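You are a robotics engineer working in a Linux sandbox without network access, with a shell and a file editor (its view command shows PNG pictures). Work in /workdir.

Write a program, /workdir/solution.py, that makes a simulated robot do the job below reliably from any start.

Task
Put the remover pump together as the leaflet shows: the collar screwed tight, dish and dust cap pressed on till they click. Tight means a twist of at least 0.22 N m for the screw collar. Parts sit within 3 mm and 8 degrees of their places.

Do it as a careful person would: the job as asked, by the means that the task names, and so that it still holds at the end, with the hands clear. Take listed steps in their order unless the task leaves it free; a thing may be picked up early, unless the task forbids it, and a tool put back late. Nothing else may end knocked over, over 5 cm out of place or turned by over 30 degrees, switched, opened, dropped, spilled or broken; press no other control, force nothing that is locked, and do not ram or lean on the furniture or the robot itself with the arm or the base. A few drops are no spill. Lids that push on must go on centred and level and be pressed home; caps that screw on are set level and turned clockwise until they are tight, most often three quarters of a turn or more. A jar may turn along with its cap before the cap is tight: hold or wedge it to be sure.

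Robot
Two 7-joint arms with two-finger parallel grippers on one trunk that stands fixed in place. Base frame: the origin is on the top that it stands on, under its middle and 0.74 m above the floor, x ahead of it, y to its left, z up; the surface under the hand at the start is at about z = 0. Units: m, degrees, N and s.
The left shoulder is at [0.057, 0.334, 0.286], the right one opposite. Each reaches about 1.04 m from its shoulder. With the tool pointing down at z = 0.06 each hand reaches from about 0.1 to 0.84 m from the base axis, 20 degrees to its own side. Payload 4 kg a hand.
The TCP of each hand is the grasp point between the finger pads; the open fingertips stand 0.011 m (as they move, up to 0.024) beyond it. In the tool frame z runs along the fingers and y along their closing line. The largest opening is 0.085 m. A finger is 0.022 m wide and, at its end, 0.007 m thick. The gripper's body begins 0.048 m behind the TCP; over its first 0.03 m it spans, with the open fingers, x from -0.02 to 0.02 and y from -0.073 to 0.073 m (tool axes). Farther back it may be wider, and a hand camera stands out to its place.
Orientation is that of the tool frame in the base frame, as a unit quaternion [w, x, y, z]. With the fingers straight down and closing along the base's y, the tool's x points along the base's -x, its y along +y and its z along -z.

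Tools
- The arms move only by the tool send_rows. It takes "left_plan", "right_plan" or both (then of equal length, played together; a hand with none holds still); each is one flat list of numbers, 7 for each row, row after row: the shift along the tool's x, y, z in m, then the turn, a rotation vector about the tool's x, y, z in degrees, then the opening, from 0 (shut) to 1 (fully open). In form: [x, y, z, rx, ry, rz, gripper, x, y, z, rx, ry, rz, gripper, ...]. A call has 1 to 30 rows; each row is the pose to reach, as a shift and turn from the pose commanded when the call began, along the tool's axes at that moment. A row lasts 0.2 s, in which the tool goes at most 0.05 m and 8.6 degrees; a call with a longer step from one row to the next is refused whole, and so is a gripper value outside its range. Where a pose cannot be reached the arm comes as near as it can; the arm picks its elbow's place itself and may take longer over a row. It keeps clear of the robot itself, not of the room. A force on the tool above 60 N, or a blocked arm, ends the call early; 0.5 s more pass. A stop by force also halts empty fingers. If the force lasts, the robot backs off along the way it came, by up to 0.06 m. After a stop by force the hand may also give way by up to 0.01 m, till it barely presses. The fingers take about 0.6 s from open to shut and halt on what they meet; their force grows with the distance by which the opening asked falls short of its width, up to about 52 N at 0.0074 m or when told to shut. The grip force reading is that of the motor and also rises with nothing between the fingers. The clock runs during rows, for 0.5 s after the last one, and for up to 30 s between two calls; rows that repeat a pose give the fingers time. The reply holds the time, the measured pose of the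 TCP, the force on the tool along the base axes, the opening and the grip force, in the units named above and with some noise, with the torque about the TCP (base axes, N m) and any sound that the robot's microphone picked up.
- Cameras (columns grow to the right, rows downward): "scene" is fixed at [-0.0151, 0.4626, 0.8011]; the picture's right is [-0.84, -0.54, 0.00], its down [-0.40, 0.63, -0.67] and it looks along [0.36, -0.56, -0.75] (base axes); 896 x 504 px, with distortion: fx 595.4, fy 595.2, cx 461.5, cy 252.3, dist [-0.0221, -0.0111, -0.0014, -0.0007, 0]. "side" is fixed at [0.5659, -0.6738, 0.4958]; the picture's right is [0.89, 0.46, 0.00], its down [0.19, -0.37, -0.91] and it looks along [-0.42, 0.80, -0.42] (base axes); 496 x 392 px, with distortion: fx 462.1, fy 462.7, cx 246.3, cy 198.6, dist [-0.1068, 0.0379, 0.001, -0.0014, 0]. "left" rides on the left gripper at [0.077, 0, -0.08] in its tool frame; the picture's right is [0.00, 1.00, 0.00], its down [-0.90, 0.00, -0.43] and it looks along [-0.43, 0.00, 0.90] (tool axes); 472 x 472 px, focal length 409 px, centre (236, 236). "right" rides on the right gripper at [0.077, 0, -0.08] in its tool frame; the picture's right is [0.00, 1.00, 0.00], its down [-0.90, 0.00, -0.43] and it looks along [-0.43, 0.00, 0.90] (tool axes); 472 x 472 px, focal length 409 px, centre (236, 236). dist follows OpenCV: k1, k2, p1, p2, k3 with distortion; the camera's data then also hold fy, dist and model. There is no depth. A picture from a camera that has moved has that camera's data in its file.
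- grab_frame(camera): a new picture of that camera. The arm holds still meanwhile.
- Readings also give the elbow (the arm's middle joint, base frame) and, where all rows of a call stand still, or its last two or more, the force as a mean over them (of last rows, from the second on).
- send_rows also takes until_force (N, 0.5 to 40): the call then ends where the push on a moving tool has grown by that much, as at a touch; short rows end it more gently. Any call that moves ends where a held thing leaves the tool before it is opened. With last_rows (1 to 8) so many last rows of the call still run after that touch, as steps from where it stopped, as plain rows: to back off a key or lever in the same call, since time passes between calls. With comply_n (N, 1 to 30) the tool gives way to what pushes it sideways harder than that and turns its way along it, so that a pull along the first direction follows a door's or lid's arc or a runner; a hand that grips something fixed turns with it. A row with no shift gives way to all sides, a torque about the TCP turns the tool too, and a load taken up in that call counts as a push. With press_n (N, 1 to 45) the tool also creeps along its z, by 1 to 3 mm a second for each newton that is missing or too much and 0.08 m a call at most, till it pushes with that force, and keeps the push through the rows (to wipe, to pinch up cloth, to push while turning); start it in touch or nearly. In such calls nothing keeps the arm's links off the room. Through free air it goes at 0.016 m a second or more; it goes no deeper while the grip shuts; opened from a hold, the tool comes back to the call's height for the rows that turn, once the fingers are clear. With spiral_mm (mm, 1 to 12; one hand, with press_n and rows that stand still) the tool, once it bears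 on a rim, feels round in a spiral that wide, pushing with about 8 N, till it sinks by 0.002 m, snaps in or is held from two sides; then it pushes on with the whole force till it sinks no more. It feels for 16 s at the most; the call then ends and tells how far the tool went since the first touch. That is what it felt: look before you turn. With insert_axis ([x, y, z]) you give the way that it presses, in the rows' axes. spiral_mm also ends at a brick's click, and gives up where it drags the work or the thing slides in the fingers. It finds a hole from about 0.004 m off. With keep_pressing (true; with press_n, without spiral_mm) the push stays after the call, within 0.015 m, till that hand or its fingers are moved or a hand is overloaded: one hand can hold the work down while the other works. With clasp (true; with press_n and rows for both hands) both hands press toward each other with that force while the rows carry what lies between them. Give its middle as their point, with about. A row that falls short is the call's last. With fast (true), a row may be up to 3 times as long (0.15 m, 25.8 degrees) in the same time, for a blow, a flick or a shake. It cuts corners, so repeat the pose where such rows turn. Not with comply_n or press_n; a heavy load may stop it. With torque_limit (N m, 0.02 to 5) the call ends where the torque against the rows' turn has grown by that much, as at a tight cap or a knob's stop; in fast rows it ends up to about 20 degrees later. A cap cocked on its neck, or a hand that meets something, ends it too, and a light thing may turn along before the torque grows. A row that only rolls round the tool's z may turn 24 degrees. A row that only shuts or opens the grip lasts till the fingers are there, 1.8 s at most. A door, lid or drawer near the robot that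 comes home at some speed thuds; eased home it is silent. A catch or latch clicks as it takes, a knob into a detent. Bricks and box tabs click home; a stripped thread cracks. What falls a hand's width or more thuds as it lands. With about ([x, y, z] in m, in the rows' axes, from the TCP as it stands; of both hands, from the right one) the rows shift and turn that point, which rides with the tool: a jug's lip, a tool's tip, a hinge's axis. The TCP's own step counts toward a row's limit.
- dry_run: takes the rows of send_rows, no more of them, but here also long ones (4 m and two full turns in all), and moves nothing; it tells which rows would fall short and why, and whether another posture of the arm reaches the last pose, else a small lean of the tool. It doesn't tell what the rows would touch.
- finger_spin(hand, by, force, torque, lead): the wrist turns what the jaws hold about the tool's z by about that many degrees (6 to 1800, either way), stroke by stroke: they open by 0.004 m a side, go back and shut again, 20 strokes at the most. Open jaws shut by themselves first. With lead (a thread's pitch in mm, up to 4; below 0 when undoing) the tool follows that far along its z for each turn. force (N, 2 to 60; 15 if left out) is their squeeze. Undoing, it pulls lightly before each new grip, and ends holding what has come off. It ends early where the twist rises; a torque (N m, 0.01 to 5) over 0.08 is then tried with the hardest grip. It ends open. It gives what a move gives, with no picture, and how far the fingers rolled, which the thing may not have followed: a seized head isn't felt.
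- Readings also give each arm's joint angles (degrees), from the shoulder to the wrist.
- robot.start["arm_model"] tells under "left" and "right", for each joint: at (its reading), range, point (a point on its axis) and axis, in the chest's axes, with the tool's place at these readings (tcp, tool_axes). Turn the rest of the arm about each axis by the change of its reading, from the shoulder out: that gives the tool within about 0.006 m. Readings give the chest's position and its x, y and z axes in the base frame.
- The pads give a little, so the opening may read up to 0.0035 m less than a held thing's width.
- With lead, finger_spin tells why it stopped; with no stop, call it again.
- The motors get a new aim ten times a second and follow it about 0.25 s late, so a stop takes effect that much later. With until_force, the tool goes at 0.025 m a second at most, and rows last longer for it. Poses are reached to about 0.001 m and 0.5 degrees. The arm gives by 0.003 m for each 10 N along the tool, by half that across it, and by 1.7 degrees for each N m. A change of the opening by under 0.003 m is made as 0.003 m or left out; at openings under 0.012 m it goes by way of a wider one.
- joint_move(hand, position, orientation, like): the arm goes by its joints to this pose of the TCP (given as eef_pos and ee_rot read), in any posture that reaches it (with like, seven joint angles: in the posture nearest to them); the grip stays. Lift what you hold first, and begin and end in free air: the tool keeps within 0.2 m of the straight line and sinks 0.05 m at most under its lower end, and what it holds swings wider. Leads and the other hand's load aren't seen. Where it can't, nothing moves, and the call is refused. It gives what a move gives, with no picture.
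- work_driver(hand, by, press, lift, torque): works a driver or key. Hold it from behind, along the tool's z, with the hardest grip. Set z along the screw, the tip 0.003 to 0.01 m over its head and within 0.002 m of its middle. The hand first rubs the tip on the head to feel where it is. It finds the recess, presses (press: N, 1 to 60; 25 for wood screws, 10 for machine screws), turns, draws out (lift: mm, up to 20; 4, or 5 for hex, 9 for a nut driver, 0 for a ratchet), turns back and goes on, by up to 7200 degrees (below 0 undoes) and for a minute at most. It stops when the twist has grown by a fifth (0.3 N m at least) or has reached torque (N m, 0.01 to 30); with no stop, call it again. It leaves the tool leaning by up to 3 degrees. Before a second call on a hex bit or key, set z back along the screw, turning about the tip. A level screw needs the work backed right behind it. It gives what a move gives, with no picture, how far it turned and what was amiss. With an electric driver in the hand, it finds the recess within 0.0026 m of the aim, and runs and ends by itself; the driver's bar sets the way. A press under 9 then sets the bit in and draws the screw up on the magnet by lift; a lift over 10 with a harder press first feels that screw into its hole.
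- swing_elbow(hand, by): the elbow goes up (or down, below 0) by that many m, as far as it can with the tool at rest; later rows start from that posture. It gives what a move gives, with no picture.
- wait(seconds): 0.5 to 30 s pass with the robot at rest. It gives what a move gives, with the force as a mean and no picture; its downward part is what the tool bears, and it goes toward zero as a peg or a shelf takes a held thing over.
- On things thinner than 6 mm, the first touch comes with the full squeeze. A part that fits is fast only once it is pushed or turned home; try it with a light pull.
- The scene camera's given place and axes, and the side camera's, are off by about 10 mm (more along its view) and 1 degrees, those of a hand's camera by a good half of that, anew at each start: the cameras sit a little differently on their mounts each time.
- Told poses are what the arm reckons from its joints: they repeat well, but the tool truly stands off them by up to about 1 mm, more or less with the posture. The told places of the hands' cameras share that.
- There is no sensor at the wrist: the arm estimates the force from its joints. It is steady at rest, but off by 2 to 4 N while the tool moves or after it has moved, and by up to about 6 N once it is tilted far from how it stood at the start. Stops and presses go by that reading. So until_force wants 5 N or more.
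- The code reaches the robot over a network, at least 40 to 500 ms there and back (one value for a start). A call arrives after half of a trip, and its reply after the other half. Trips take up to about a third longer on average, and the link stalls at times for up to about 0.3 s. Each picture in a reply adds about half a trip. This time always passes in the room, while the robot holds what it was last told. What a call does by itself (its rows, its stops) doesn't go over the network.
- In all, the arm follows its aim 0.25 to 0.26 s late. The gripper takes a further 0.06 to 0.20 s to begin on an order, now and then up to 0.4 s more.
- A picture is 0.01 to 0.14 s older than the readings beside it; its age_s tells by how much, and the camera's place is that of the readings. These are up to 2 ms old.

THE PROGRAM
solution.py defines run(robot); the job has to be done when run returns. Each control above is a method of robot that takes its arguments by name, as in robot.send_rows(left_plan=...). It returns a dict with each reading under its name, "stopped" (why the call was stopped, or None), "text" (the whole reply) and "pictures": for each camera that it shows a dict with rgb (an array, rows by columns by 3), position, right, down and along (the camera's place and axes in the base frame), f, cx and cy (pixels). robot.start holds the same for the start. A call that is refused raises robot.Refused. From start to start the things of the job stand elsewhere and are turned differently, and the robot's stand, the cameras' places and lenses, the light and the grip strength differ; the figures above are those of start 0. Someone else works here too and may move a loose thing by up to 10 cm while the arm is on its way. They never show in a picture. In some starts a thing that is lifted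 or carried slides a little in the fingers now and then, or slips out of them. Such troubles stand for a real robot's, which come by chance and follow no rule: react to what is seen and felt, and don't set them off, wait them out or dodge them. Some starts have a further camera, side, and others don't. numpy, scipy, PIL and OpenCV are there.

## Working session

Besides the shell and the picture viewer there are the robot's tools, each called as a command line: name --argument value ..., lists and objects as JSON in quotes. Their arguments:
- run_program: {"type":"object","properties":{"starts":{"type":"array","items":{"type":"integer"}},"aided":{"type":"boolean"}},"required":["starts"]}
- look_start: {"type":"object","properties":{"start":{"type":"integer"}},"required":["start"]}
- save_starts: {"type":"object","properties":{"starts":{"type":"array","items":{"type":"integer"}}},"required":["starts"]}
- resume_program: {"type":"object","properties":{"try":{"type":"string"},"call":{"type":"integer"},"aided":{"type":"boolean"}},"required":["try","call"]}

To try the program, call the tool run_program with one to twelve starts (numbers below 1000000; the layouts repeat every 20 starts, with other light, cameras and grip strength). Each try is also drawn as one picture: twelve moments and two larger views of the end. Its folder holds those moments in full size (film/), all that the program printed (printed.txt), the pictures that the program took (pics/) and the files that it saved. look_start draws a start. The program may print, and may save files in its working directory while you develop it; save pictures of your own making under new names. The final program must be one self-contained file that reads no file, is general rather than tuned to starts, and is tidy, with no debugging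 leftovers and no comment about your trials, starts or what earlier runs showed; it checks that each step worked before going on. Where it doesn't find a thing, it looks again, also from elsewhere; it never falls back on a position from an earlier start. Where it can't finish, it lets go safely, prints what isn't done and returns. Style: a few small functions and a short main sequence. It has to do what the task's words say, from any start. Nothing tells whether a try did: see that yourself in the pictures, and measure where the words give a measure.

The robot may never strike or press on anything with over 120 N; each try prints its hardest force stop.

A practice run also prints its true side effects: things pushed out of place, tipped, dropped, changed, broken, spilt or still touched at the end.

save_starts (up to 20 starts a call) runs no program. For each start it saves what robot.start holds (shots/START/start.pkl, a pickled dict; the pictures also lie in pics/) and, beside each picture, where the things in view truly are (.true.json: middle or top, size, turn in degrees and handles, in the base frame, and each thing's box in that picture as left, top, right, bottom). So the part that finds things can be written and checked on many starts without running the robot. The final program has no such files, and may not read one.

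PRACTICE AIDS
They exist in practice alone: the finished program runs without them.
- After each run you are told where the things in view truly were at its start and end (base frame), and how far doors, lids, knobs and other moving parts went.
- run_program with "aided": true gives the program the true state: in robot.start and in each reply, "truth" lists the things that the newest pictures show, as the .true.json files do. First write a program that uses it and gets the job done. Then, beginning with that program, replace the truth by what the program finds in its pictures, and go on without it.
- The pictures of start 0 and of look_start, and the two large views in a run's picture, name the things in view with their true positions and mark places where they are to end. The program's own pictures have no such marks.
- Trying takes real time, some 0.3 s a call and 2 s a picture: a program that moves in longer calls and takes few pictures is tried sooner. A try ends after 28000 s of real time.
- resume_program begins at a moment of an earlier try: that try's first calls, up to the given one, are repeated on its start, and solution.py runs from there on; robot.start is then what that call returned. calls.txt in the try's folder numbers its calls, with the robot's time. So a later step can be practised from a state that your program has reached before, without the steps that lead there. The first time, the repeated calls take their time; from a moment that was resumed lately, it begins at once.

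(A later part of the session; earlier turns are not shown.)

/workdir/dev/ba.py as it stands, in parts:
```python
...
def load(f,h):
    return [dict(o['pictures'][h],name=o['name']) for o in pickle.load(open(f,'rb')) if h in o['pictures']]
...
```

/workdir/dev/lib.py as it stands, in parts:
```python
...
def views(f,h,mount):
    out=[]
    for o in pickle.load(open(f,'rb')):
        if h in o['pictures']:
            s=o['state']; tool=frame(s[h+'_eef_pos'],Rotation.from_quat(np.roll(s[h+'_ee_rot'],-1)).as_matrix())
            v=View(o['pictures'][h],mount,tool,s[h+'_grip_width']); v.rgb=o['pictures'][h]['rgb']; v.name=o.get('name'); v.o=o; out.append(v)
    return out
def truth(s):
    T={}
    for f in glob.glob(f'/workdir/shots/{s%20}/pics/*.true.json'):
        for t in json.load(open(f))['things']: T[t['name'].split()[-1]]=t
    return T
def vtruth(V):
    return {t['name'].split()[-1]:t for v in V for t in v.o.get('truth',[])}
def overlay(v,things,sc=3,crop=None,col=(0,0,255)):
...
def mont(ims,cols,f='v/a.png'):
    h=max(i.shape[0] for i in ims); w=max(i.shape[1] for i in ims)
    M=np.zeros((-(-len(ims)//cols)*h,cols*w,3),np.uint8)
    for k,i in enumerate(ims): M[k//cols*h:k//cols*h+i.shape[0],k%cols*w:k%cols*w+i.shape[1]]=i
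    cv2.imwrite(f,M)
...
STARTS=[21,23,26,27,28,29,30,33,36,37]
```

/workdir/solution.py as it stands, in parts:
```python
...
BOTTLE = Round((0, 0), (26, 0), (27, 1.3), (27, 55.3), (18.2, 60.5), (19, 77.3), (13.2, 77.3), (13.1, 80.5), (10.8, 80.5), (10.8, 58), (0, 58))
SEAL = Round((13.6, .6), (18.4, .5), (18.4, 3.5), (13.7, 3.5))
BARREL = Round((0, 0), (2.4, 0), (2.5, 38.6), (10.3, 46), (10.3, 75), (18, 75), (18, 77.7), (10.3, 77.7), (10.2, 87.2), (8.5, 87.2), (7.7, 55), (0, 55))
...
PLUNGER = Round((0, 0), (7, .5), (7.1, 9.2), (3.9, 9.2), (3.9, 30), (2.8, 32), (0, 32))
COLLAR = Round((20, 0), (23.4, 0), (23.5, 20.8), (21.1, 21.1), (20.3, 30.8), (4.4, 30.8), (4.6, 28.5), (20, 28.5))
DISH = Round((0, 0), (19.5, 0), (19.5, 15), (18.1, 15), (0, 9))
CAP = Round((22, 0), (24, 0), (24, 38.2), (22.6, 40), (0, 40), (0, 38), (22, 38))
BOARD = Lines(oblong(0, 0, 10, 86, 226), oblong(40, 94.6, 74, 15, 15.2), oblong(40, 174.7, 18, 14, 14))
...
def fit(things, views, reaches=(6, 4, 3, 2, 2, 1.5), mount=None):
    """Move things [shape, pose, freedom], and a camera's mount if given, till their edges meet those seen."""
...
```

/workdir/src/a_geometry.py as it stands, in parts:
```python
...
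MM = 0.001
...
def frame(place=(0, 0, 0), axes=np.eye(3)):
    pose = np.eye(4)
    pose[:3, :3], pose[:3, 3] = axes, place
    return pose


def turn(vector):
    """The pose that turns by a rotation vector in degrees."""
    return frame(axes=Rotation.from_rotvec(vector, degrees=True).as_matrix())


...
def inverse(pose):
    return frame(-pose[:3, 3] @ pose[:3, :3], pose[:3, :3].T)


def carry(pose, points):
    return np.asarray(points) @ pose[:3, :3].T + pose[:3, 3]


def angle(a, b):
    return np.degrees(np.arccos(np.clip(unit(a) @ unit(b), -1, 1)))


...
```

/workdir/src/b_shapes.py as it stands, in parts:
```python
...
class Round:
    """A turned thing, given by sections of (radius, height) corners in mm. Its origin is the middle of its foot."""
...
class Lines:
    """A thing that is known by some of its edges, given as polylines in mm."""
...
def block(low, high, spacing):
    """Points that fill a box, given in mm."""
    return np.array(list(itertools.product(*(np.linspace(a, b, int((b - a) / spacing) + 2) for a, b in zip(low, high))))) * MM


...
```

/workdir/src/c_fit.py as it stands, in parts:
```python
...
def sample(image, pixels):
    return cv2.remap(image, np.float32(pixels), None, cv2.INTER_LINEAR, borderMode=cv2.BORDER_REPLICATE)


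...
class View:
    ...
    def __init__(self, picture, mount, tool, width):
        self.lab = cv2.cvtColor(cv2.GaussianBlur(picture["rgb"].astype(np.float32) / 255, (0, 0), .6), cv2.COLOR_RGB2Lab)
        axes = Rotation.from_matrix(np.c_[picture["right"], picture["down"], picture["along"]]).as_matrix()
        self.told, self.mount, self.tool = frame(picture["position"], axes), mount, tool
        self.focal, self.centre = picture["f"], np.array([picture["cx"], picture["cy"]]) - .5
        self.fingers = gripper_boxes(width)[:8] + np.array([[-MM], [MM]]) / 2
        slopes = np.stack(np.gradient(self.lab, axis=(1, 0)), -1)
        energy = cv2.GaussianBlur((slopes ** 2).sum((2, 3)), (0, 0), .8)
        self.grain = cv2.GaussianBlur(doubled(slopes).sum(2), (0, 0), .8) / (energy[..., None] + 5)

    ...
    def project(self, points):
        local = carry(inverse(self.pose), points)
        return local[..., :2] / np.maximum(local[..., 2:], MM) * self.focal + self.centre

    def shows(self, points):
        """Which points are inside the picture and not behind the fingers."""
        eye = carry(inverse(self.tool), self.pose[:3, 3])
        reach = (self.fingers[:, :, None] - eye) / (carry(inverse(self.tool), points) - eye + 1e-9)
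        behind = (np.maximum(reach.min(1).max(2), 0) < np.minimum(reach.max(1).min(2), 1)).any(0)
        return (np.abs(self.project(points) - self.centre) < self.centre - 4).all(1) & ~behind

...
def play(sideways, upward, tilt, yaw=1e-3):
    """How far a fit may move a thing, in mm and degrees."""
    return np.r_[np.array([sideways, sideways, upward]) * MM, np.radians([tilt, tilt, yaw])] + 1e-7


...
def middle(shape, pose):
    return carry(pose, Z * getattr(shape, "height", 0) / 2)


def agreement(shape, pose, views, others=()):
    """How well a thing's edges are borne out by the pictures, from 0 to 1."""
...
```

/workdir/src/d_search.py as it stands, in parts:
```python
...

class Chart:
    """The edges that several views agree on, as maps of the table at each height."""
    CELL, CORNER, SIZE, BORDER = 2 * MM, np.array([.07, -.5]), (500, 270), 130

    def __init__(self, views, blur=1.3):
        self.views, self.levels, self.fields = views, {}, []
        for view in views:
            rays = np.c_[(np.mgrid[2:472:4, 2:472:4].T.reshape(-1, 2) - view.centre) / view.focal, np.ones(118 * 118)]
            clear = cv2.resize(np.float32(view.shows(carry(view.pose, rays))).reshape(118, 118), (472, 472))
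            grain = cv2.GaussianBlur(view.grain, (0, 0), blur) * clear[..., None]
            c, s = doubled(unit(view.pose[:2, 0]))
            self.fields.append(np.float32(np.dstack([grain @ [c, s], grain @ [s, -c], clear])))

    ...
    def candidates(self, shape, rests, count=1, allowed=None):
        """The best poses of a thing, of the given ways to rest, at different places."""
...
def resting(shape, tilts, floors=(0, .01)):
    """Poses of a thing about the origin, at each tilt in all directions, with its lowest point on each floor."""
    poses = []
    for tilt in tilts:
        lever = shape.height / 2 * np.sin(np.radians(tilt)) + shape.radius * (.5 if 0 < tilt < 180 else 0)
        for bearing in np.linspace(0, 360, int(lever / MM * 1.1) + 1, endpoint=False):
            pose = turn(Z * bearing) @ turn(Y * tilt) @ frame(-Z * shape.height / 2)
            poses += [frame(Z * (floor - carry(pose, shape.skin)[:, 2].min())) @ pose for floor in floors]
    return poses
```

```bash
cd /workdir && cat > dev/t6.py <<'EOF'
exec(open('dev/lib.py').read())
cal=pickle.load(open('dev/cal.pkl','rb'))
LEAF=Lines([(56,-210,265),(-96,-210,1),(-96,210,1),(56,210,265)])
ims=[]
for s in (26,37):
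    A=[v for h in('left','right') for v in views(f'runs/022_start{s}/log.pkl',h,cal[s,h][0])]
    T=vtruth(A); t=T['leaflet']; p=frame([*t['centre'][:2],0])@turn(Z*(t['yaw']+90)); print(t)
    ims+=[overlay(A[k],[(LEAF,p)],1.3) for k in (1,4,6)]
mont(ims,3)
EOF
python3 dev/t6.py; python3 - <<'EOF'
exec(open('/workdir/dev/lib.py').read())
for s in range(20):
    T=truth(s); b,l=T['board'],T['leaflet']
    p=frame([*b['centre'][:2],0])@turn(Z*(b['yaw']+90)); q=carry(inverse(p),l['centre'])
    print(s,b['centre'],b['yaw']+90,q*1e3,l['yaw']-b['yaw'],l['size'])
EOF
```

```text
{'name': 'remover pump leaflet', 'centre': [0.51, 0.002, 0.133], 'size': [0.42, 0.193, 0.265], 'yaw': -97.0, 'tilt': 0, 'foot_top_z': [0.0, 0.265]}
{'name': 'remover pump leaflet', 'centre': [0.49, -0.048, 0.133], 'size': [0.42, 0.193, 0.265], 'yaw': -95.0, 'tilt': 0, 'foot_top_z': [0.0, 0.265]}
0 [0.286, -0.004, 0.037] 7.0 [251.22 -21.78 133.  ] 1.0 [0.42, 0.193, 0.265]
1 [0.292, 0.078, 0.037] 6.0 [269.46  -0.17 133.  ] 0.0 [0.42, 0.193, 0.265]
2 [0.318, 0.012, 0.037] 0.0 [261.  -6. 133.] -1.0 [0.42, 0.193, 0.265]
3 [0.306, 0.067, 0.037] 6.0 [261.98 -23.51 133.  ] 1.0 [0.42, 0.193, 0.265]
4 [0.321, -0.05, 0.037] -2.0 [270.11   1.43 133.  ] 0.0 [0.42, 0.193, 0.265]
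5 [0.237, -0.012, 0.037] -3.0 [255.97  26.43 133.  ] -2.0 [0.42, 0.193, 0.265]
6 [0.243, 0.034, 0.037] -7.0 [268.91   0.78 133.  ] 0.0 [0.42, 0.193, 0.265]
7 [0.273, 0.051, 0.037] 1.0 [270.03  -0.71 133.  ] 0.0 [0.42, 0.193, 0.265]
8 [0.227, 0.056, 0.037] -6.0 [232.92 -15.74 133.  ] -3.0 [0.42, 0.193, 0.265]
9 [0.274, -0.05, 0.037] 1.0 [269.99  -2.71 133.  ] 0.0 [0.42, 0.193, 0.265]
10 [0.25, -0.043, 0.037] -1.0 [270.03   0.71 133.  ] 0.0 [0.42, 0.193, 0.265]
11 [0.276, 0.092, 0.037] 2.0 [270.15  -0.43 133.  ] 0.0 [0.42, 0.193, 0.265]
12 [0.276, -0.085, 0.037] -6.0 [271.5   -9.67 133.  ] 0.0 [0.42, 0.193, 0.265]
13 [0.214, -0.036, 0.037] -6.0 [249.15   2.05 133.  ] -5.0 [0.42, 0.193, 0.265]
14 [0.279, 0.002, 0.037] -1.0 [270.06  -1.29 133.  ] 0.0 [0.42, 0.193, 0.265]
15 [0.321, 0.072, 0.037] -2.0 [269.12   1.39 133.  ] 0.0 [0.42, 0.193, 0.265]
16 [0.294, 0.043, 0.037] 2.0 [262.04  53.89 133.  ] 2.0 [0.42, 0.193, 0.265]
17 [0.221, -0.026, 0.037] -5.0 [269.89   1.53 133.  ] 0.0 [0.42, 0.193, 0.265]
18 [0.351, 0.061, 0.037] -6.0 [269.46   0.17 133.  ] 0.0 [0.42, 0.193, 0.265]
19 [0.276, 0.072, 0.037] 5.0 [269.25   2.54 133.  ] 0.0 [0.42, 0.193, 0.265]
```

View /workdir/v/a.png

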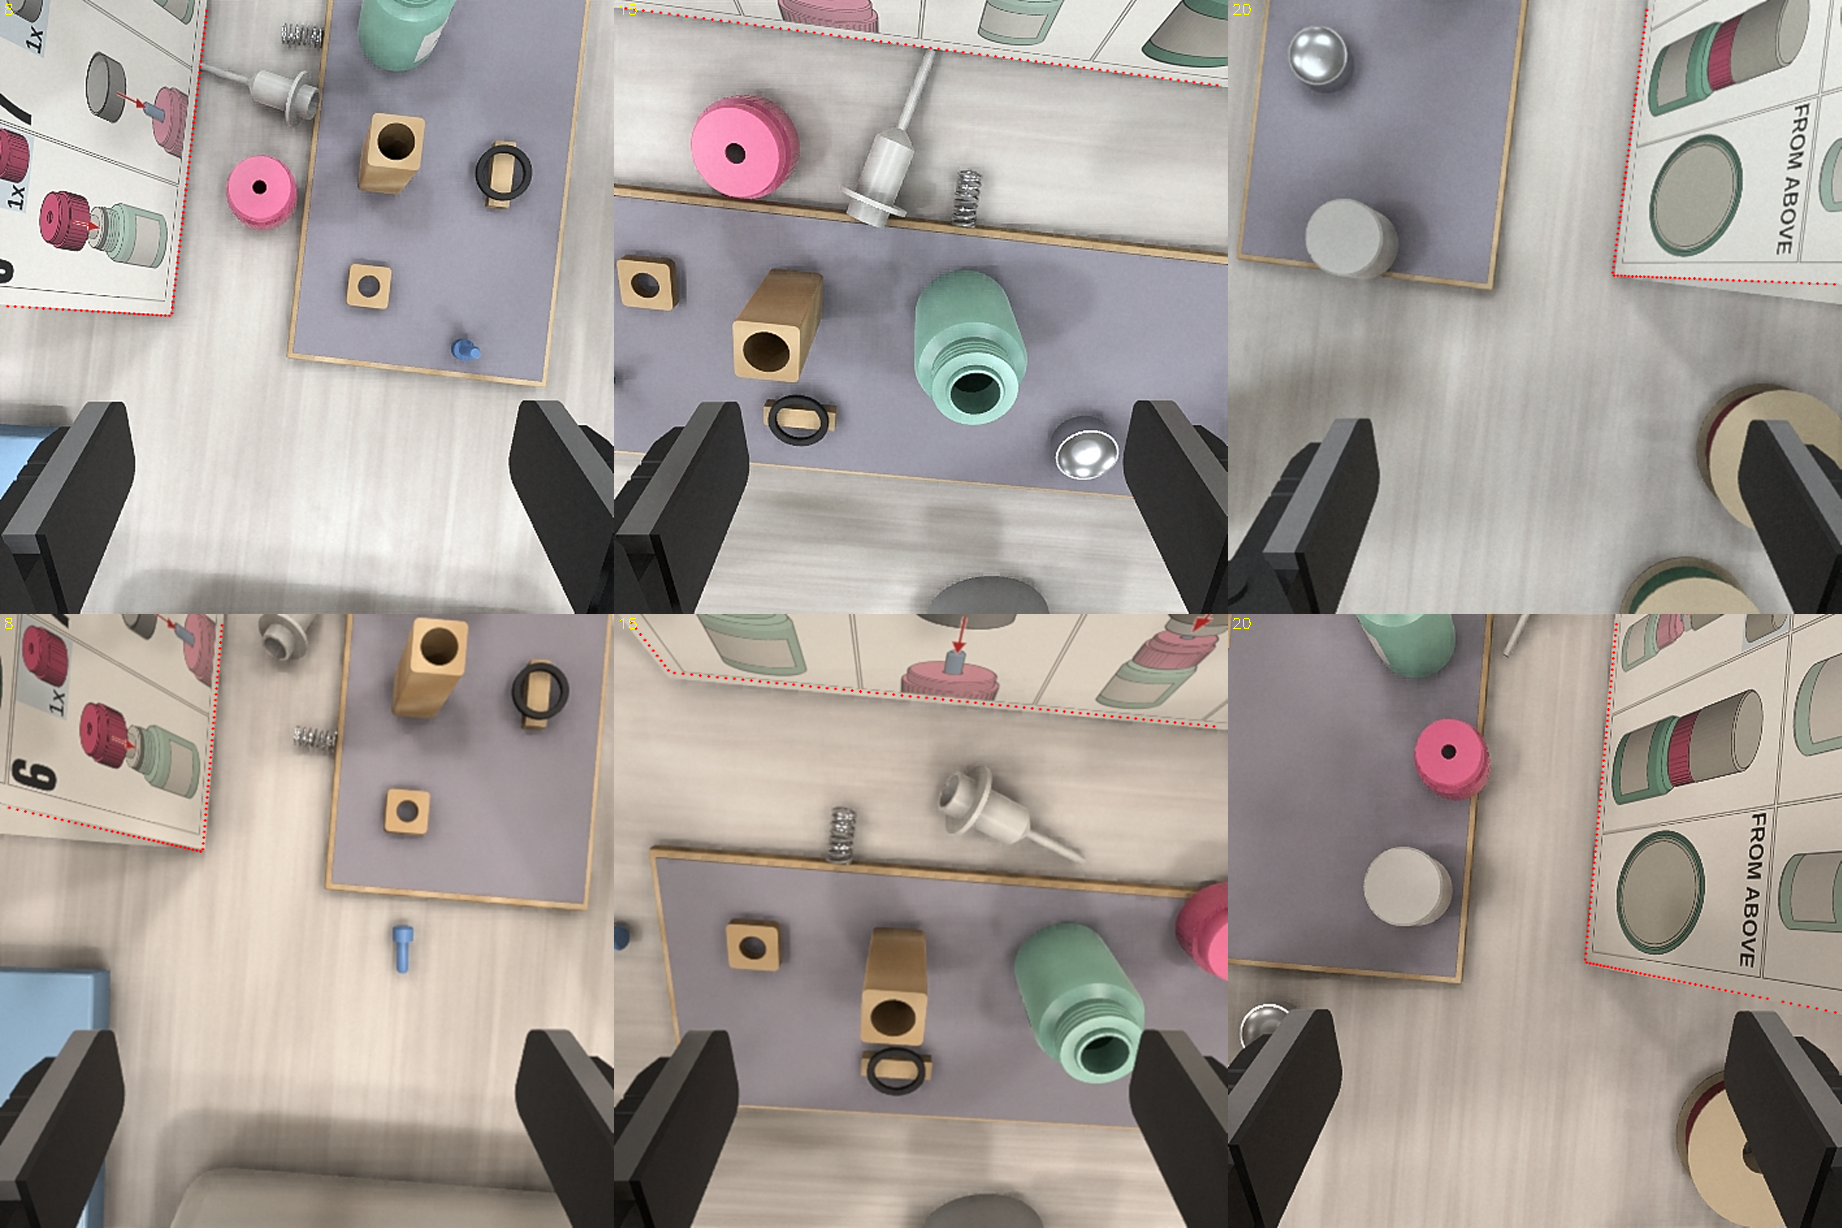

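```bash
cd /workdir && python3 - <<'EOF'
import re
s=open('src/d_search.py').read()
s=s.replace('''    def __init__(self, views, blur=1.3):''','''    def __init__(self, views, cue=plain, blur=1.3):''')
s=s.replace('''            grain = cv2.GaussianBlur(view.grain, (0, 0), blur) * clear[..., None]''','''            near = cv2.dilate(np.float32(cue(view)), np.ones((5, 5)))
            grain = cv2.GaussianBlur(view.grain * near[..., None], (0, 0), blur) * clear[..., None]''')
s=s.replace('''class Chart:''','''def plain(view):
    return np.ones(view.lab.shape[:2])


def green(view):
    return view.tint[..., 1] < -7


def pink(view):
    return view.tint[..., 1] > 15


def blue(view):
    return view.tint[..., 2] < -14


def dark(view):
    return view.tint[..., 0] < -35


def coiled(view):
    """Where thin bright and dark stripes lie close together."""
    disc = cv2.getStructuringElement(cv2.MORPH_ELLIPSE, (7, 7))
    closed, opened = (cv2.morphologyEx(view.lab[..., 0], way, disc) for way in (cv2.MORPH_CLOSE, cv2.MORPH_OPEN))
    return cv2.medianBlur(np.uint8(closed - opened), 7) > 10


class Chart:''')
open('src/d_search.py','w').write(s)
s=open('src/c_fit.py').read()
s=s.replace('''        axes = Rot''','''        self.tint = self.lab - np.median(self.lab[self.lab[..., 0] >= np.percentile(self.lab[..., 0], 80)], 0)
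        axes = Rot''')
open('src/c_fit.py','w').write(s)
EOF
cat > dev/t7.py <<'EOF'
exec(open('dev/lib.py').read())
cal=pickle.load(open('dev/cal.pkl','rb'))
ims=[]
for s,h,k in ((26,'left',2),(23,'left',2),(30,'right',1),(28,'left',1),(37,'left',1),(21,'left',2)):
    v=views(f'runs/022_start{s}/log.pkl',h,cal[s,h][0])[k]
    im=v.rgb[...,::-1].copy()
    for c,col in ((green,(0,160,0)),(pink,(160,0,160)),(blue,(255,0,0)),(dark,(0,0,0)),(coiled,(0,0,255))): im[c(v)]=col
    ims.append(im)
mont(ims,3)
EOF
python3 dev/t7.py
```

```text
(no output)
```

View /workdir/v/a.png

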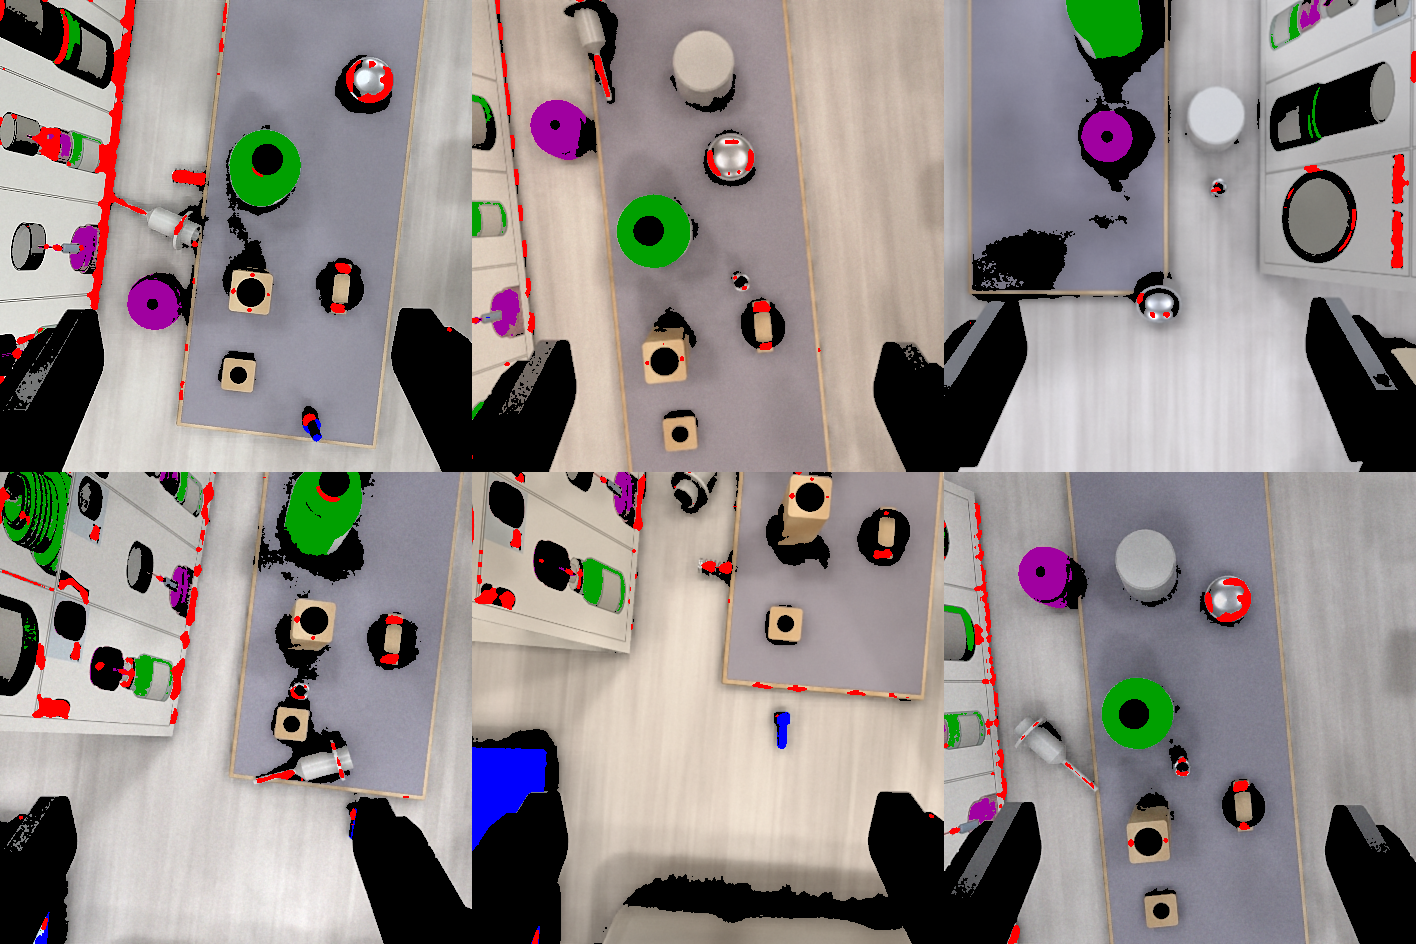

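```bash
cd /workdir && python3 - <<'EOF'
s=open('src/d_search.py').read()
a=s.index('def coiled'); b=s.index('class Chart')
s=s[:a]+s[b:]
s=s.replace("return view.tint[..., 0] < -35","return view.tint[..., 0] < -1.4 * view.lab[..., 0]")
open('src/d_search.py','w').write(s)
EOF
cat > dev/t4.py <<'EOF'
exec(open('dev/lib.py').read())
cal=pickle.load(open('dev/cal.pkl','rb'))
RIB=Round([(5.3,0)]+[(6.6,h) for h in np.linspace(0,28,9)]+[(5.3,28)])
LEAF=Lines([(65,-210,113),(0,-210,0),(0,210,0),(65,210,113)],*([(3,y,5),(65,y,113)] for y in (-102,0,102)))
P={'seal':(SEAL,dark,resting(SEAL,(0,),(0,.01,.018))+resting(SEAL,(20,),(0,.01))),
'collar':(COLLAR,pink,resting(COLLAR,(0,18,90,180))),
'plunger':(PLUNGER,blue,resting(PLUNGER,(0,97))),
'barrel':(BARREL,plain,resting(BARREL,(68,77,86),(0,))+resting(BARREL,(77,),(.01,))),
'cap':(CAP,plain,resting(CAP,(0,16,90,180))),
'dish':(DISH,plain,resting(DISH,(0,22,180))),
'spring':(RIB,plain,resting(RIB,(0,90)))}
for s in STARTS[int(sys.argv[1])::2]:
    V=[]
    for h in('left','right'):
        m=cal[s,h][0]; W=views(f'runs/022_start{s}/log.pkl',h,m); V.append(W)
    _,board,bottle=cal[s,'left']
    if s==21:
        m=V[1][0].mount; m[:]=np.eye(4); fit([(BOARD,board,play(0,0,0)),(BOTTLE,bottle,play(0,0,0))],V[1],(30,14,6,4,3,2,2,1.5),m)
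    A=V[0]+V[1]; T=vtruth(A); top=V[0][:3]+V[1][:3]
    t0=time.time(); cs=Chart(top,plain,2).candidates(LEAF,[turn(Z*a) for a in range(-30,31,1)],4)
    ps=[fit([(LEAF,c,play(10,0,0,3))],A,(6,4,3,2))[0] for c in cs]; t=T['leaflet']; tp=frame([*t['centre'][:2],0])@turn(Z*(t['yaw']+90))@frame(-X*.096)
    print(s,'leaflet','%.1fs'%(time.time()-t0),[('%.2f'%agreement(LEAF,p,A),((inverse(tp)@p)[:2,3]*1e3).round()) for p in ps])
    taken=[carry(board,block((25,80,0),(55,110,0),4)),carry(board,block((26,160,0),(54,189,0),4)),carry(bottle,BOTTLE.skin),carry(ps[0],block((0,-210,0),(193,210,0),6))]
    for n,(sh,cue,rests) in P.items():
        pts=np.vstack(taken)[:,:2]
        t0=time.time(); cs=Chart(top,cue).candidates(sh,rests,4,lambda p:np.linalg.norm(pts-middle(sh,p)[:2],axis=1).min()>.006); t1=time.time(); out=[]; ps=[]
        for c in cs:
            p=fit([(sh,c,play(4,4,10,0))],A,(5,4,3,2,1.5))[0]; ps.append(p)
            e=np.linalg.norm(middle(sh,p)-T[n]['centre'])*1e3
            out.append(('*' if e<6 else '')+'%.2f'%agreement(sh,p,A)+(' e%.1f t%.0f/%.0f'%(e,angle(p[:3,2],Z),T[n]['tilt']) if e<6 else ''))
        taken.append(carry(max(ps,key=lambda p:agreement(sh,p,A)),sh.skin))
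        if n=='seal': taken.append(carry(board,block((-47,68,0),(-33,112,0),4)))
        print(s,n,'%.1f %.1fs'%(t1-t0,time.time()-t1),' | '.join(out))
EOF
(python3 dev/t4.py 0 > /tmp/o0 & python3 dev/t4.py 1 > /tmp/o1; wait); cat /tmp/o0 /tmp/o1 | sort -s -k2,2 | grep -v "barrel\|collar"
```

```text
21 cap 1.5 0.3s 0.35 | 0.18 | 0.09 | 0.08
26 cap 1.4 0.4s *0.69 e1.3 t1/0 | 0.25 | 0.14 | 0.25
28 cap 1.3 0.3s *0.71 e0.8 t0/0 | 0.15 | 0.25 | 0.12
30 cap 1.4 0.3s *0.67 e1.3 t0/0 | 0.45 | 0.48 | 0.43
36 cap 1.4 0.4s *0.67 e1.2 t0/0 | 0.28 | 0.13 | 0.18
23 cap 1.5 0.4s *0.77 e0.5 t1/0 | 0.28 | 0.06 | 0.07
27 cap 1.4 0.4s *0.68 e0.5 t0/0 | 0.25 | 0.24 | 0.19
29 cap 1.3 0.3s *0.72 e1.7 t0/0 | 0.41 | 0.13 | 0.12
33 cap 1.3 0.3s *0.73 e1.3 t0/0 | 0.35 | 0.22 | 0.10
37 cap 1.4 0.3s *0.77 e1.2 t0/0 | 0.13 | 0.43 | 0.46
21 dish 0.4 0.2s 0.50 | 0.38 | 0.31 | 0.24
26 dish 0.4 0.2s *0.75 e0.7 t1/0 | 0.25 | 0.19 | 0.43
28 dish 0.4 0.2s *0.71 e1.4 t2/0 | 0.30 | 0.26 | 0.26
30 dish 0.4 0.2s *0.54 e1.8 t27/27 | 0.26 | 0.22 | 0.19
36 dish 0.4 0.2s *0.78 e0.6 t2/0 | 0.23 | 0.25 | 0.18
23 dish 0.4 0.2s *0.75 e0.4 t3/0 | 0.22 | 0.26 | 0.19
27 dish 0.4 0.2s *0.76 e0.7 t0/0 | 0.26 | 0.22 | 0.18
29 dish 0.4 0.2s *0.61 e1.0 t15/16 | 0.27 | 0.26 | 0.18
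33 dish 0.4 0.2s *0.71 e1.8 t1/0 | 0.25 | 0.33 | 0.33
37 dish 0.4 0.2s *0.65 e0.8 t1/0 | 0.31 | 0.19 | 0.22
21 leaflet 1.8s [('0.34', array([-263.,   22.])), ('0.31', array([-263.,  -15.])), ('0.63', array([ 1., -1.])), ('0.58', array([ 1., 10.]))]
26 leaflet 1.8s [('0.25', array([-87.,   1.])), ('0.33', array([-84., -19.])), ('0.56', array([ 1., -0.])), ('0.25', array([-87.,  16.]))]
28 leaflet 1.7s [('0.30', array([-50.,  -8.])), ('0.28', array([-52.,  16.])), ('0.31', array([-48., -32.])), ('0.32', array([-52.,  46.]))]
30 leaflet 1.7s [('0.51', array([-1., -1.])), ('0.47', array([ -1., -11.])), ('0.30', array([-85.,   6.])), ('0.45', array([-1., 10.]))]
36 leaflet 1.7s [('0.64', array([ 2., -1.])), ('0.56', array([ 1., 17.])), ('0.55', array([  1., -10.])), ('0.30', array([-256.,  -21.]))]
23 leaflet 1.8s [('0.63', array([2., 0.])), ('0.59', array([ 2., 16.])), ('0.32', array([-255.,   18.])), ('0.32', array([-254.,   37.]))]
27 leaflet 1.7s [('0.57', array([ 1., -0.])), ('0.31', array([-263.,   25.])), ('0.51', array([ 1., -9.])), ('0.31', array([-263.,    8.]))]
29 leaflet 1.7s [('0.55', array([0., 0.])), ('0.49', array([ 0., -8.])), ('0.32', array([-263.,   23.])), ('0.47', array([ 1., 12.]))]
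33 leaflet 1.7s [('0.25', array([-64., -26.])), ('0.29', array([-244.,  -12.])), ('0.22', array([-67.,   7.])), ('0.41', array([ 0., -1.]))]
37 leaflet 1.7s [('0.49', array([-1., -1.])), ('0.47', array([ -1., -17.])), ('0.29', array([-87.,   4.])), ('0.31', array([-85.,  18.]))]
21 plunger 0.5 0.2s *0.62 e0.5 t0/0 | 0.18 | 0.06 | 0.11
26 plunger 0.4 0.2s *0.60 e0.5 t0/0 | 0.21 | 0.14 | -0.00
28 plunger 0.4 0.2s 0.33 | 0.36 | 0.12 | 0.17
30 plunger 0.4 0.2s *0.61 e1.6 t0/0 | 0.14 | 0.07 | 0.24
36 plunger 0.4 0.2s *0.53 e2.0 t1/0 | 0.06 | 0.01 | 0.06
23 plunger 0.5 0.2s *0.56 e0.9 t0/0 | 0.13 | 0.14 | 0.16
27 plunger 0.4 0.2s *0.64 e0.5 t0/0 | 0.17 | 0.23 | 0.09
29 plunger 0.4 0.2s *0.65 e1.1 t2/0 | 0.13 | 0.11 | 0.04
33 plunger 0.4 0.2s *0.63 e1.5 t0/0 | 0.09 | 0.14 | 0.10
37 plunger 0.4 0.2s *0.44 e0.6 t100/98 | 0.38 | 0.23 | 0.15
21 seal 0.4 0.2s 0.23 | 0.24 | 0.13 | 0.10
26 seal 0.4 0.2s *0.80 e0.6 t2/0 | 0.32 | 0.33 | 0.29
28 seal 0.4 0.3s *0.74 e0.8 t1/0 | 0.24 | 0.17 | 0.25
30 seal 0.4 0.2s *0.73 e0.9 t2/0 | 0.28 | 0.25 | 0.18
36 seal 0.4 0.2s *0.73 e0.5 t1/0 | 0.40 | 0.22 | 0.38
23 seal 0.4 0.3s *0.74 e0.8 t3/0 | 0.24 | 0.20 | 0.40
27 seal 0.4 0.2s *0.78 e0.3 t1/0 | 0.22 | 0.25 | 0.29
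29 seal 0.4 0.2s *0.75 e0.8 t1/0 | 0.17 | 0.27 | 0.17
33 seal 0.3 0.2s *0.73 e1.5 t1/0 | 0.32 | 0.19 | 0.28
37 seal 0.4 0.2s *0.76 e1.1 t1/0 | 0.36 | 0.33 | 0.22
21 spring 0.5 0.4s 0.28 | 0.28 | 0.10 | 0.11
26 spring 0.5 0.4s 0.11 | 0.07 | 0.09 | 0.18
28 spring 0.5 0.4s *0.43 e1.1 t2/0 | 0.19 | 0.01 | 0.14
30 spring 0.6 0.4s *0.34 e1.8 t0/0 | 0.21 | 0.43 | 0.40
36 spring 0.5 0.4s *0.42 e0.2 t2/0 | 0.18 | 0.12 | 0.00
23 spring 0.5 0.4s *0.40 e1.5 t3/0 | 0.07 | 0.14 | 0.19
27 spring 0.5 0.4s *0.43 e1.2 t2/0 | 0.16 | 0.13 | 0.16
29 spring 0.6 0.5s *0.41 e1.0 t1/0 | 0.22 | 0.21 | 0.42
33 spring 0.5 0.4s *0.35 e0.7 t1/0 | 0.04 | 0.42 | 0.34
37 spring 0.5 0.4s *0.19 e5.7 t85/90 | 0.17 | 0.34 | 0.13
```

```bash
cd /workdir && cat > dev/t5.py <<'EOF'
exec(open('dev/lib.py').read())
cal=pickle.load(open('dev/cal.pkl','rb'))
ims=[]
for s,n in ((28,'plunger'),):
    A=[v for h in('left','right') for v in views(f'runs/022_start{s}/log.pkl',h,cal[s,h][0])]
    T=vtruth(A); print(T[n]); c=np.array(T[n]['centre']); ims=[overlay(v,[],1) for v in A[:2]]; print([v.project(c) for v in A[:2]])
    for v in A[:1]:
        im=v.rgb[...,::-1].copy(); im[blue(v)]=(255,0,0); ims.append(im)
A=[v for h in('left','right') for v in views(f'runs/022_start30/log.pkl',h,cal[30,h][0])]
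ims+=[overlay(v,[],1) for v in A[5:8]]
mont(ims,3)
EOF
python3 dev/t5.py
```

```text
{'name': 'pump plunger', 'centre': [0.226, 0.315, 0.006], 'size': [0.014, 0.014, 0.032], 'yaw': -174.0, 'tilt': 98, 'foot_top_z': [-0.006, 0.018]}
[array([320.52, 202.04]), array([353.3 , 348.98])]
```

View /workdir/v/a.png

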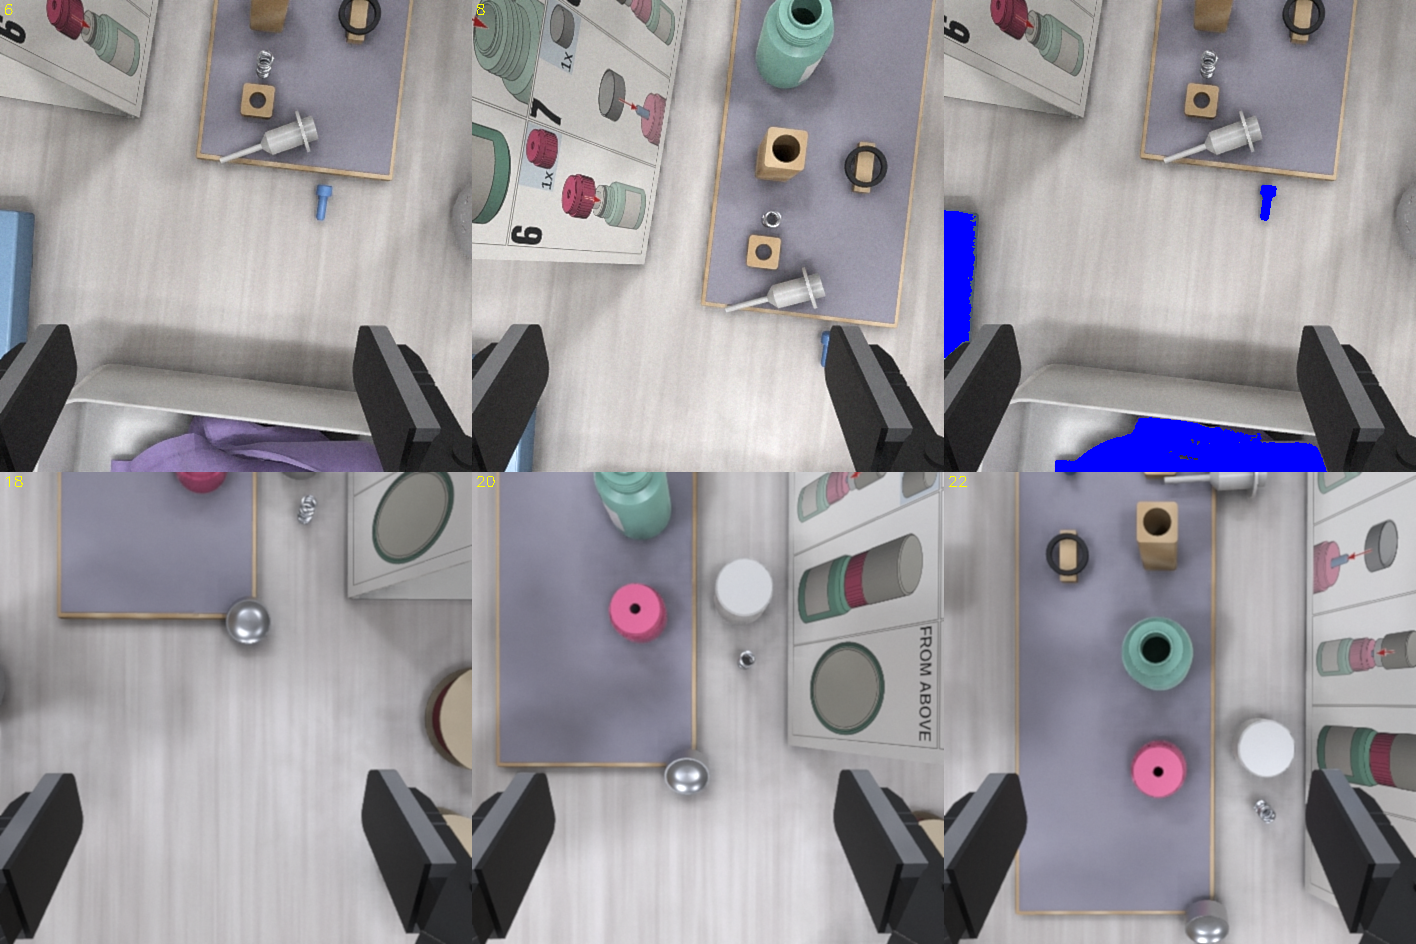

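```bash
cd /workdir && python3 - <<'EOF'
s=open('src/d_search.py').read()
s=s.replace('''def blue(view):
    return view.tint[..., 2] < -14
''','''def blue(view):
    """Small blue patches."""
    mask = np.uint8(view.tint[..., 2] < -14)
    return mask > cv2.dilate(cv2.erode(mask, np.ones((21, 21))), np.ones((45, 45)))
''')
s=s.replace("int(lever / MM * 1.1) + 1","int(8 * np.sqrt(lever / MM)) + 1").replace("shape.radius * (.5 if 0 < tilt < 180 else 0)","shape.radius * (.2 if 0 < tilt < 180 else 0)")
open('src/d_search.py','w').write(s)
s=open('dev/t4.py').read()
s=s.replace("for a in range(-30,31,1)],4)","for a in range(-30,31,1)],3,lambda p:(inverse(board)@p)[0,3]>.1)")
s=s.replace("ps=[fit([(LEAF,c,play(10,0,0,3))],A,(6,4,3,2))[0] for c in cs];","ps=sorted([fit([(LEAF,c,play(10,0,0,3))],A,(6,4,3,2))[0] for c in cs],key=lambda p:-agreement(LEAF,p,A));")
s=s.replace("out.append(('*' if e<6 else '')+'%.2f'%agreement(sh,p,A)+","out.append(('*' if e<6 else '')+'%.2f'%agreement(sh,p,A)+(' b%.2f %s'%(busy(sh,p,A),p[:2,3]) if n=='spring' else '')+")
s=s.replace("for s in STARTS","""def busy(sh,p,A):
    o=[]
    for v in A:
        q=carry(p,sh.skin); q=q[v.shows(q)]
        if len(q): o.append(np.linalg.norm(sample(v.grain,v.project(q)[None])[0],axis=1))
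    return np.concatenate(o).mean()
for s in STARTS""")
open('dev/t4.py','w').write(s)
EOF
(python3 dev/t4.py 0 > /tmp/o0 & python3 dev/t4.py 1 > /tmp/o1; wait); cat /tmp/o0 /tmp/o1 | sort -s -k2,2 | grep  "leaf\|plunger\|spring"
```

```text
21 leaflet 1.8s [('0.63', array([ 1., -1.])), ('0.58', array([ 1., 10.])), ('0.56', array([ 1., 42.]))]
26 leaflet 1.7s [('0.56', array([ 1., -0.])), ('0.45', array([  1., -12.])), ('0.43', array([ 2., 16.]))]
28 leaflet 1.7s [('0.47', array([-1., 43.])), ('0.44', array([-1.,  0.])), ('0.34', array([-1., 20.]))]
30 leaflet 1.7s [('0.51', array([-1., -1.])), ('0.47', array([ -1., -11.])), ('0.45', array([-1., 10.]))]
36 leaflet 1.6s [('0.64', array([ 2., -1.])), ('0.56', array([ 1., 17.])), ('0.55', array([  1., -10.]))]
23 leaflet 1.7s [('0.63', array([2., 0.])), ('0.62', array([ 2., 39.])), ('0.59', array([ 2., 16.]))]
27 leaflet 1.7s [('0.57', array([ 1., -0.])), ('0.54', array([ 1., 15.])), ('0.51', array([ 1., -9.]))]
29 leaflet 1.7s [('0.55', array([0., 0.])), ('0.49', array([ 0., -8.])), ('0.47', array([ 1., 12.]))]
33 leaflet 1.7s [('0.41', array([ 0., -1.])), ('0.40', array([ 0., 19.])), ('0.37', array([  0., -13.]))]
37 leaflet 1.7s [('0.52', array([-1., 42.])), ('0.49', array([-1., -1.])), ('0.47', array([ -1., -17.]))]
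21 plunger 0.5 0.2s *0.62 e0.5 t0/0 | 0.06 | 0.14 | 0.06
26 plunger 0.5 0.2s *0.60 e0.5 t0/0 | 0.10 | 0.02 | 0.02
28 plunger 0.5 0.2s 0.29 | 0.36 | 0.11 | 0.19
30 plunger 0.5 0.2s *0.61 e1.6 t0/0 | 0.12 | 0.12 | 0.05
36 plunger 0.5 0.2s *0.53 e2.0 t1/0 | 0.13 | 0.06 | 0.05
23 plunger 0.5 0.2s *0.56 e0.9 t0/0 | 0.14 | 0.16 | 0.04
27 plunger 0.6 0.3s *0.64 e0.5 t0/0 | 0.16 | 0.02 | 0.02
29 plunger 0.5 0.2s *0.65 e1.1 t2/0 | 0.12 | 0.07 | 0.26
33 plunger 0.5 0.2s *0.63 e1.5 t0/0 | 0.09 | 0.12 | 0.13
37 plunger 0.5 0.2s *0.45 e0.7 t95/98 | 0.38 | 0.19 | 0.10
21 spring 0.7 0.4s *0.48 b0.62 [0.3  0.13] e0.7 t2/0 | 0.28 b0.60 [ 0.38 -0.49] | 0.28 b0.56 [ 0.27 -0.49] | 0.12 b0.40 [ 0.22 -0.02]
26 spring 0.7 0.4s *0.21 b0.55 [0.36 0.03] e4.4 t94/90 | 0.11 b0.38 [0.2  0.13] | 0.18 b0.36 [0.43 0.13] | 0.15 b0.39 [0.4  0.14]
28 spring 0.7 0.4s *0.43 b0.62 [0.28 0.2 ] e1.1 t2/0 | 0.19 b0.48 [0.29 0.24] | 0.08 b0.33 [0.15 0.15] | 0.15 b0.37 [ 0.29 -0.17]
30 spring 0.7 0.4s *0.34 b0.57 [ 0.38 -0.18] e1.8 t0/0 | 0.21 b0.40 [ 0.31 -0.14] | 0.43 b0.64 [0.26 0.41] | 0.40 b0.58 [0.26 0.41]
36 spring 0.7 0.4s *0.42 b0.60 [0.28 0.01] e0.2 t2/0 | 0.18 b0.41 [ 0.21 -0.05] | 0.12 b0.42 [0.38 0.04] | 0.00 b0.45 [0.47 0.03]
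23 spring 0.7 0.4s *0.40 b0.60 [0.28 0.11] e1.5 t3/0 | 0.07 b0.54 [ 0.49 -0.02] | 0.13 b0.58 [ 0.42 -0.04] | 0.19 b0.33 [0.21 0.15]
27 spring 0.7 0.4s *0.43 b0.60 [0.36 0.14] e1.2 t2/0 | 0.16 b0.61 [ 0.35 -0.5 ] | 0.13 b0.53 [ 0.24 -0.49] | 0.16 b0.32 [0.18 0.14]
29 spring 0.7 0.4s *0.41 b0.59 [ 0.4  -0.02] e1.0 t1/0 | 0.22 b0.49 [0.33 0.16] | 0.21 b0.56 [0.37 0.14] | 0.42 b0.74 [0.27 0.38]
33 spring 0.7 0.4s *0.35 b0.61 [ 0.2  -0.03] e0.7 t1/0 | 0.42 b0.72 [0.26 0.4 ] | 0.34 b0.63 [0.26 0.41] | 0.35 b0.59 [0.26 0.41]
37 spring 0.7 0.4s *0.21 b0.55 [0.34 0.09] e5.1 t93/90 | 0.17 b0.54 [0.28 0.2 ] | 0.34 b0.70 [0.26 0.41] | 0.13 b0.42 [0.14 0.07]
```

```bash
cd /workdir && cat > dev/t5.py <<'EOF'
exec(open('dev/lib.py').read())
cal=pickle.load(open('dev/cal.pkl','rb'))
RIB=Round([(5.3,0)]+[(6.6,h) for h in np.linspace(0,28,9)]+[(5.3,28)])
ims=[]
for s,n,sh,cue,rests in ((28,'plunger',PLUNGER,blue,resting(PLUNGER,(0,97))),(37,'plunger',PLUNGER,blue,resting(PLUNGER,(0,97))),(26,'spring',RIB,plain,resting(RIB,(0,90))),(37,'spring',RIB,plain,resting(RIB,(0,90)))):
    A=[v for h in('left','right') for v in views(f'runs/022_start{s}/log.pkl',h,cal[s,h][0])]
    T=vtruth(A); c=np.array(T[n]['centre']); top=A[:3]+A[5:8]
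    p=Chart(top,cue).candidates(sh,rests,1,lambda p:np.linalg.norm(middle(sh,p)-c)<.03)[0]
    q=fit([(sh,p,play(4,4,10,0))],A,(5,4,3,2,1.5))[0]
    print(s,n,(middle(sh,p)-c)*1e3,(middle(sh,q)-c)*1e3,agreement(sh,p,A),agreement(sh,q,A),[round(agreement(sh,q,[v]),2) for v in A])
    W=[v for v in A if v.shows(c[None])[0]]; W=(W*3)[:3]
    ims+=[overlay(v,[(sh,x)],4,(c,30)) for x in (p,q) for v in W]
mont(ims,6)
EOF
python3 dev/t5.py
```

```text
28 plunger [ 0.    1.   10.03] [0.76 1.49 9.49] 0.2889088726033154 0.29085586367852856 [np.float64(0.3), np.float64(0.16), np.float64(0.0), np.float64(0.0), np.float64(0.0), np.float64(0.0), np.float64(0.0), np.float64(0.0), np.float64(0.0), np.float64(0.0)]
37 plunger [1.   1.   0.03] [0.42 0.3  0.48] 0.42313703142865616 0.4544431587368837 [np.float64(0.36), np.float64(0.33), np.float64(0.47), np.float64(0.0), np.float64(0.27), np.float64(0.0), np.float64(0.0), np.float64(0.0), np.float64(0.0), np.float64(0.0)]
26 spring [-5.   1.   0.6] [-4.36  0.35  0.49] 0.22698344956351996 0.2091462372203644 [np.float64(0.0), np.float64(0.25), np.float64(0.27), np.float64(0.08), np.float64(0.18), np.float64(0.0), np.float64(0.0), np.float64(0.21), np.float64(0.16), np.float64(0.16)]
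37 spring [-5.  -0.  -0.4] [-4.51  0.46 -2.42] 0.2281373659773334 0.21038787308341328 [np.float64(0.0), np.float64(0.21), np.float64(0.19), np.float64(0.22), np.float64(0.18), np.float64(0.0), np.float64(0.0), np.float64(0.21), np.float64(0.17), np.float64(0.15)]
```

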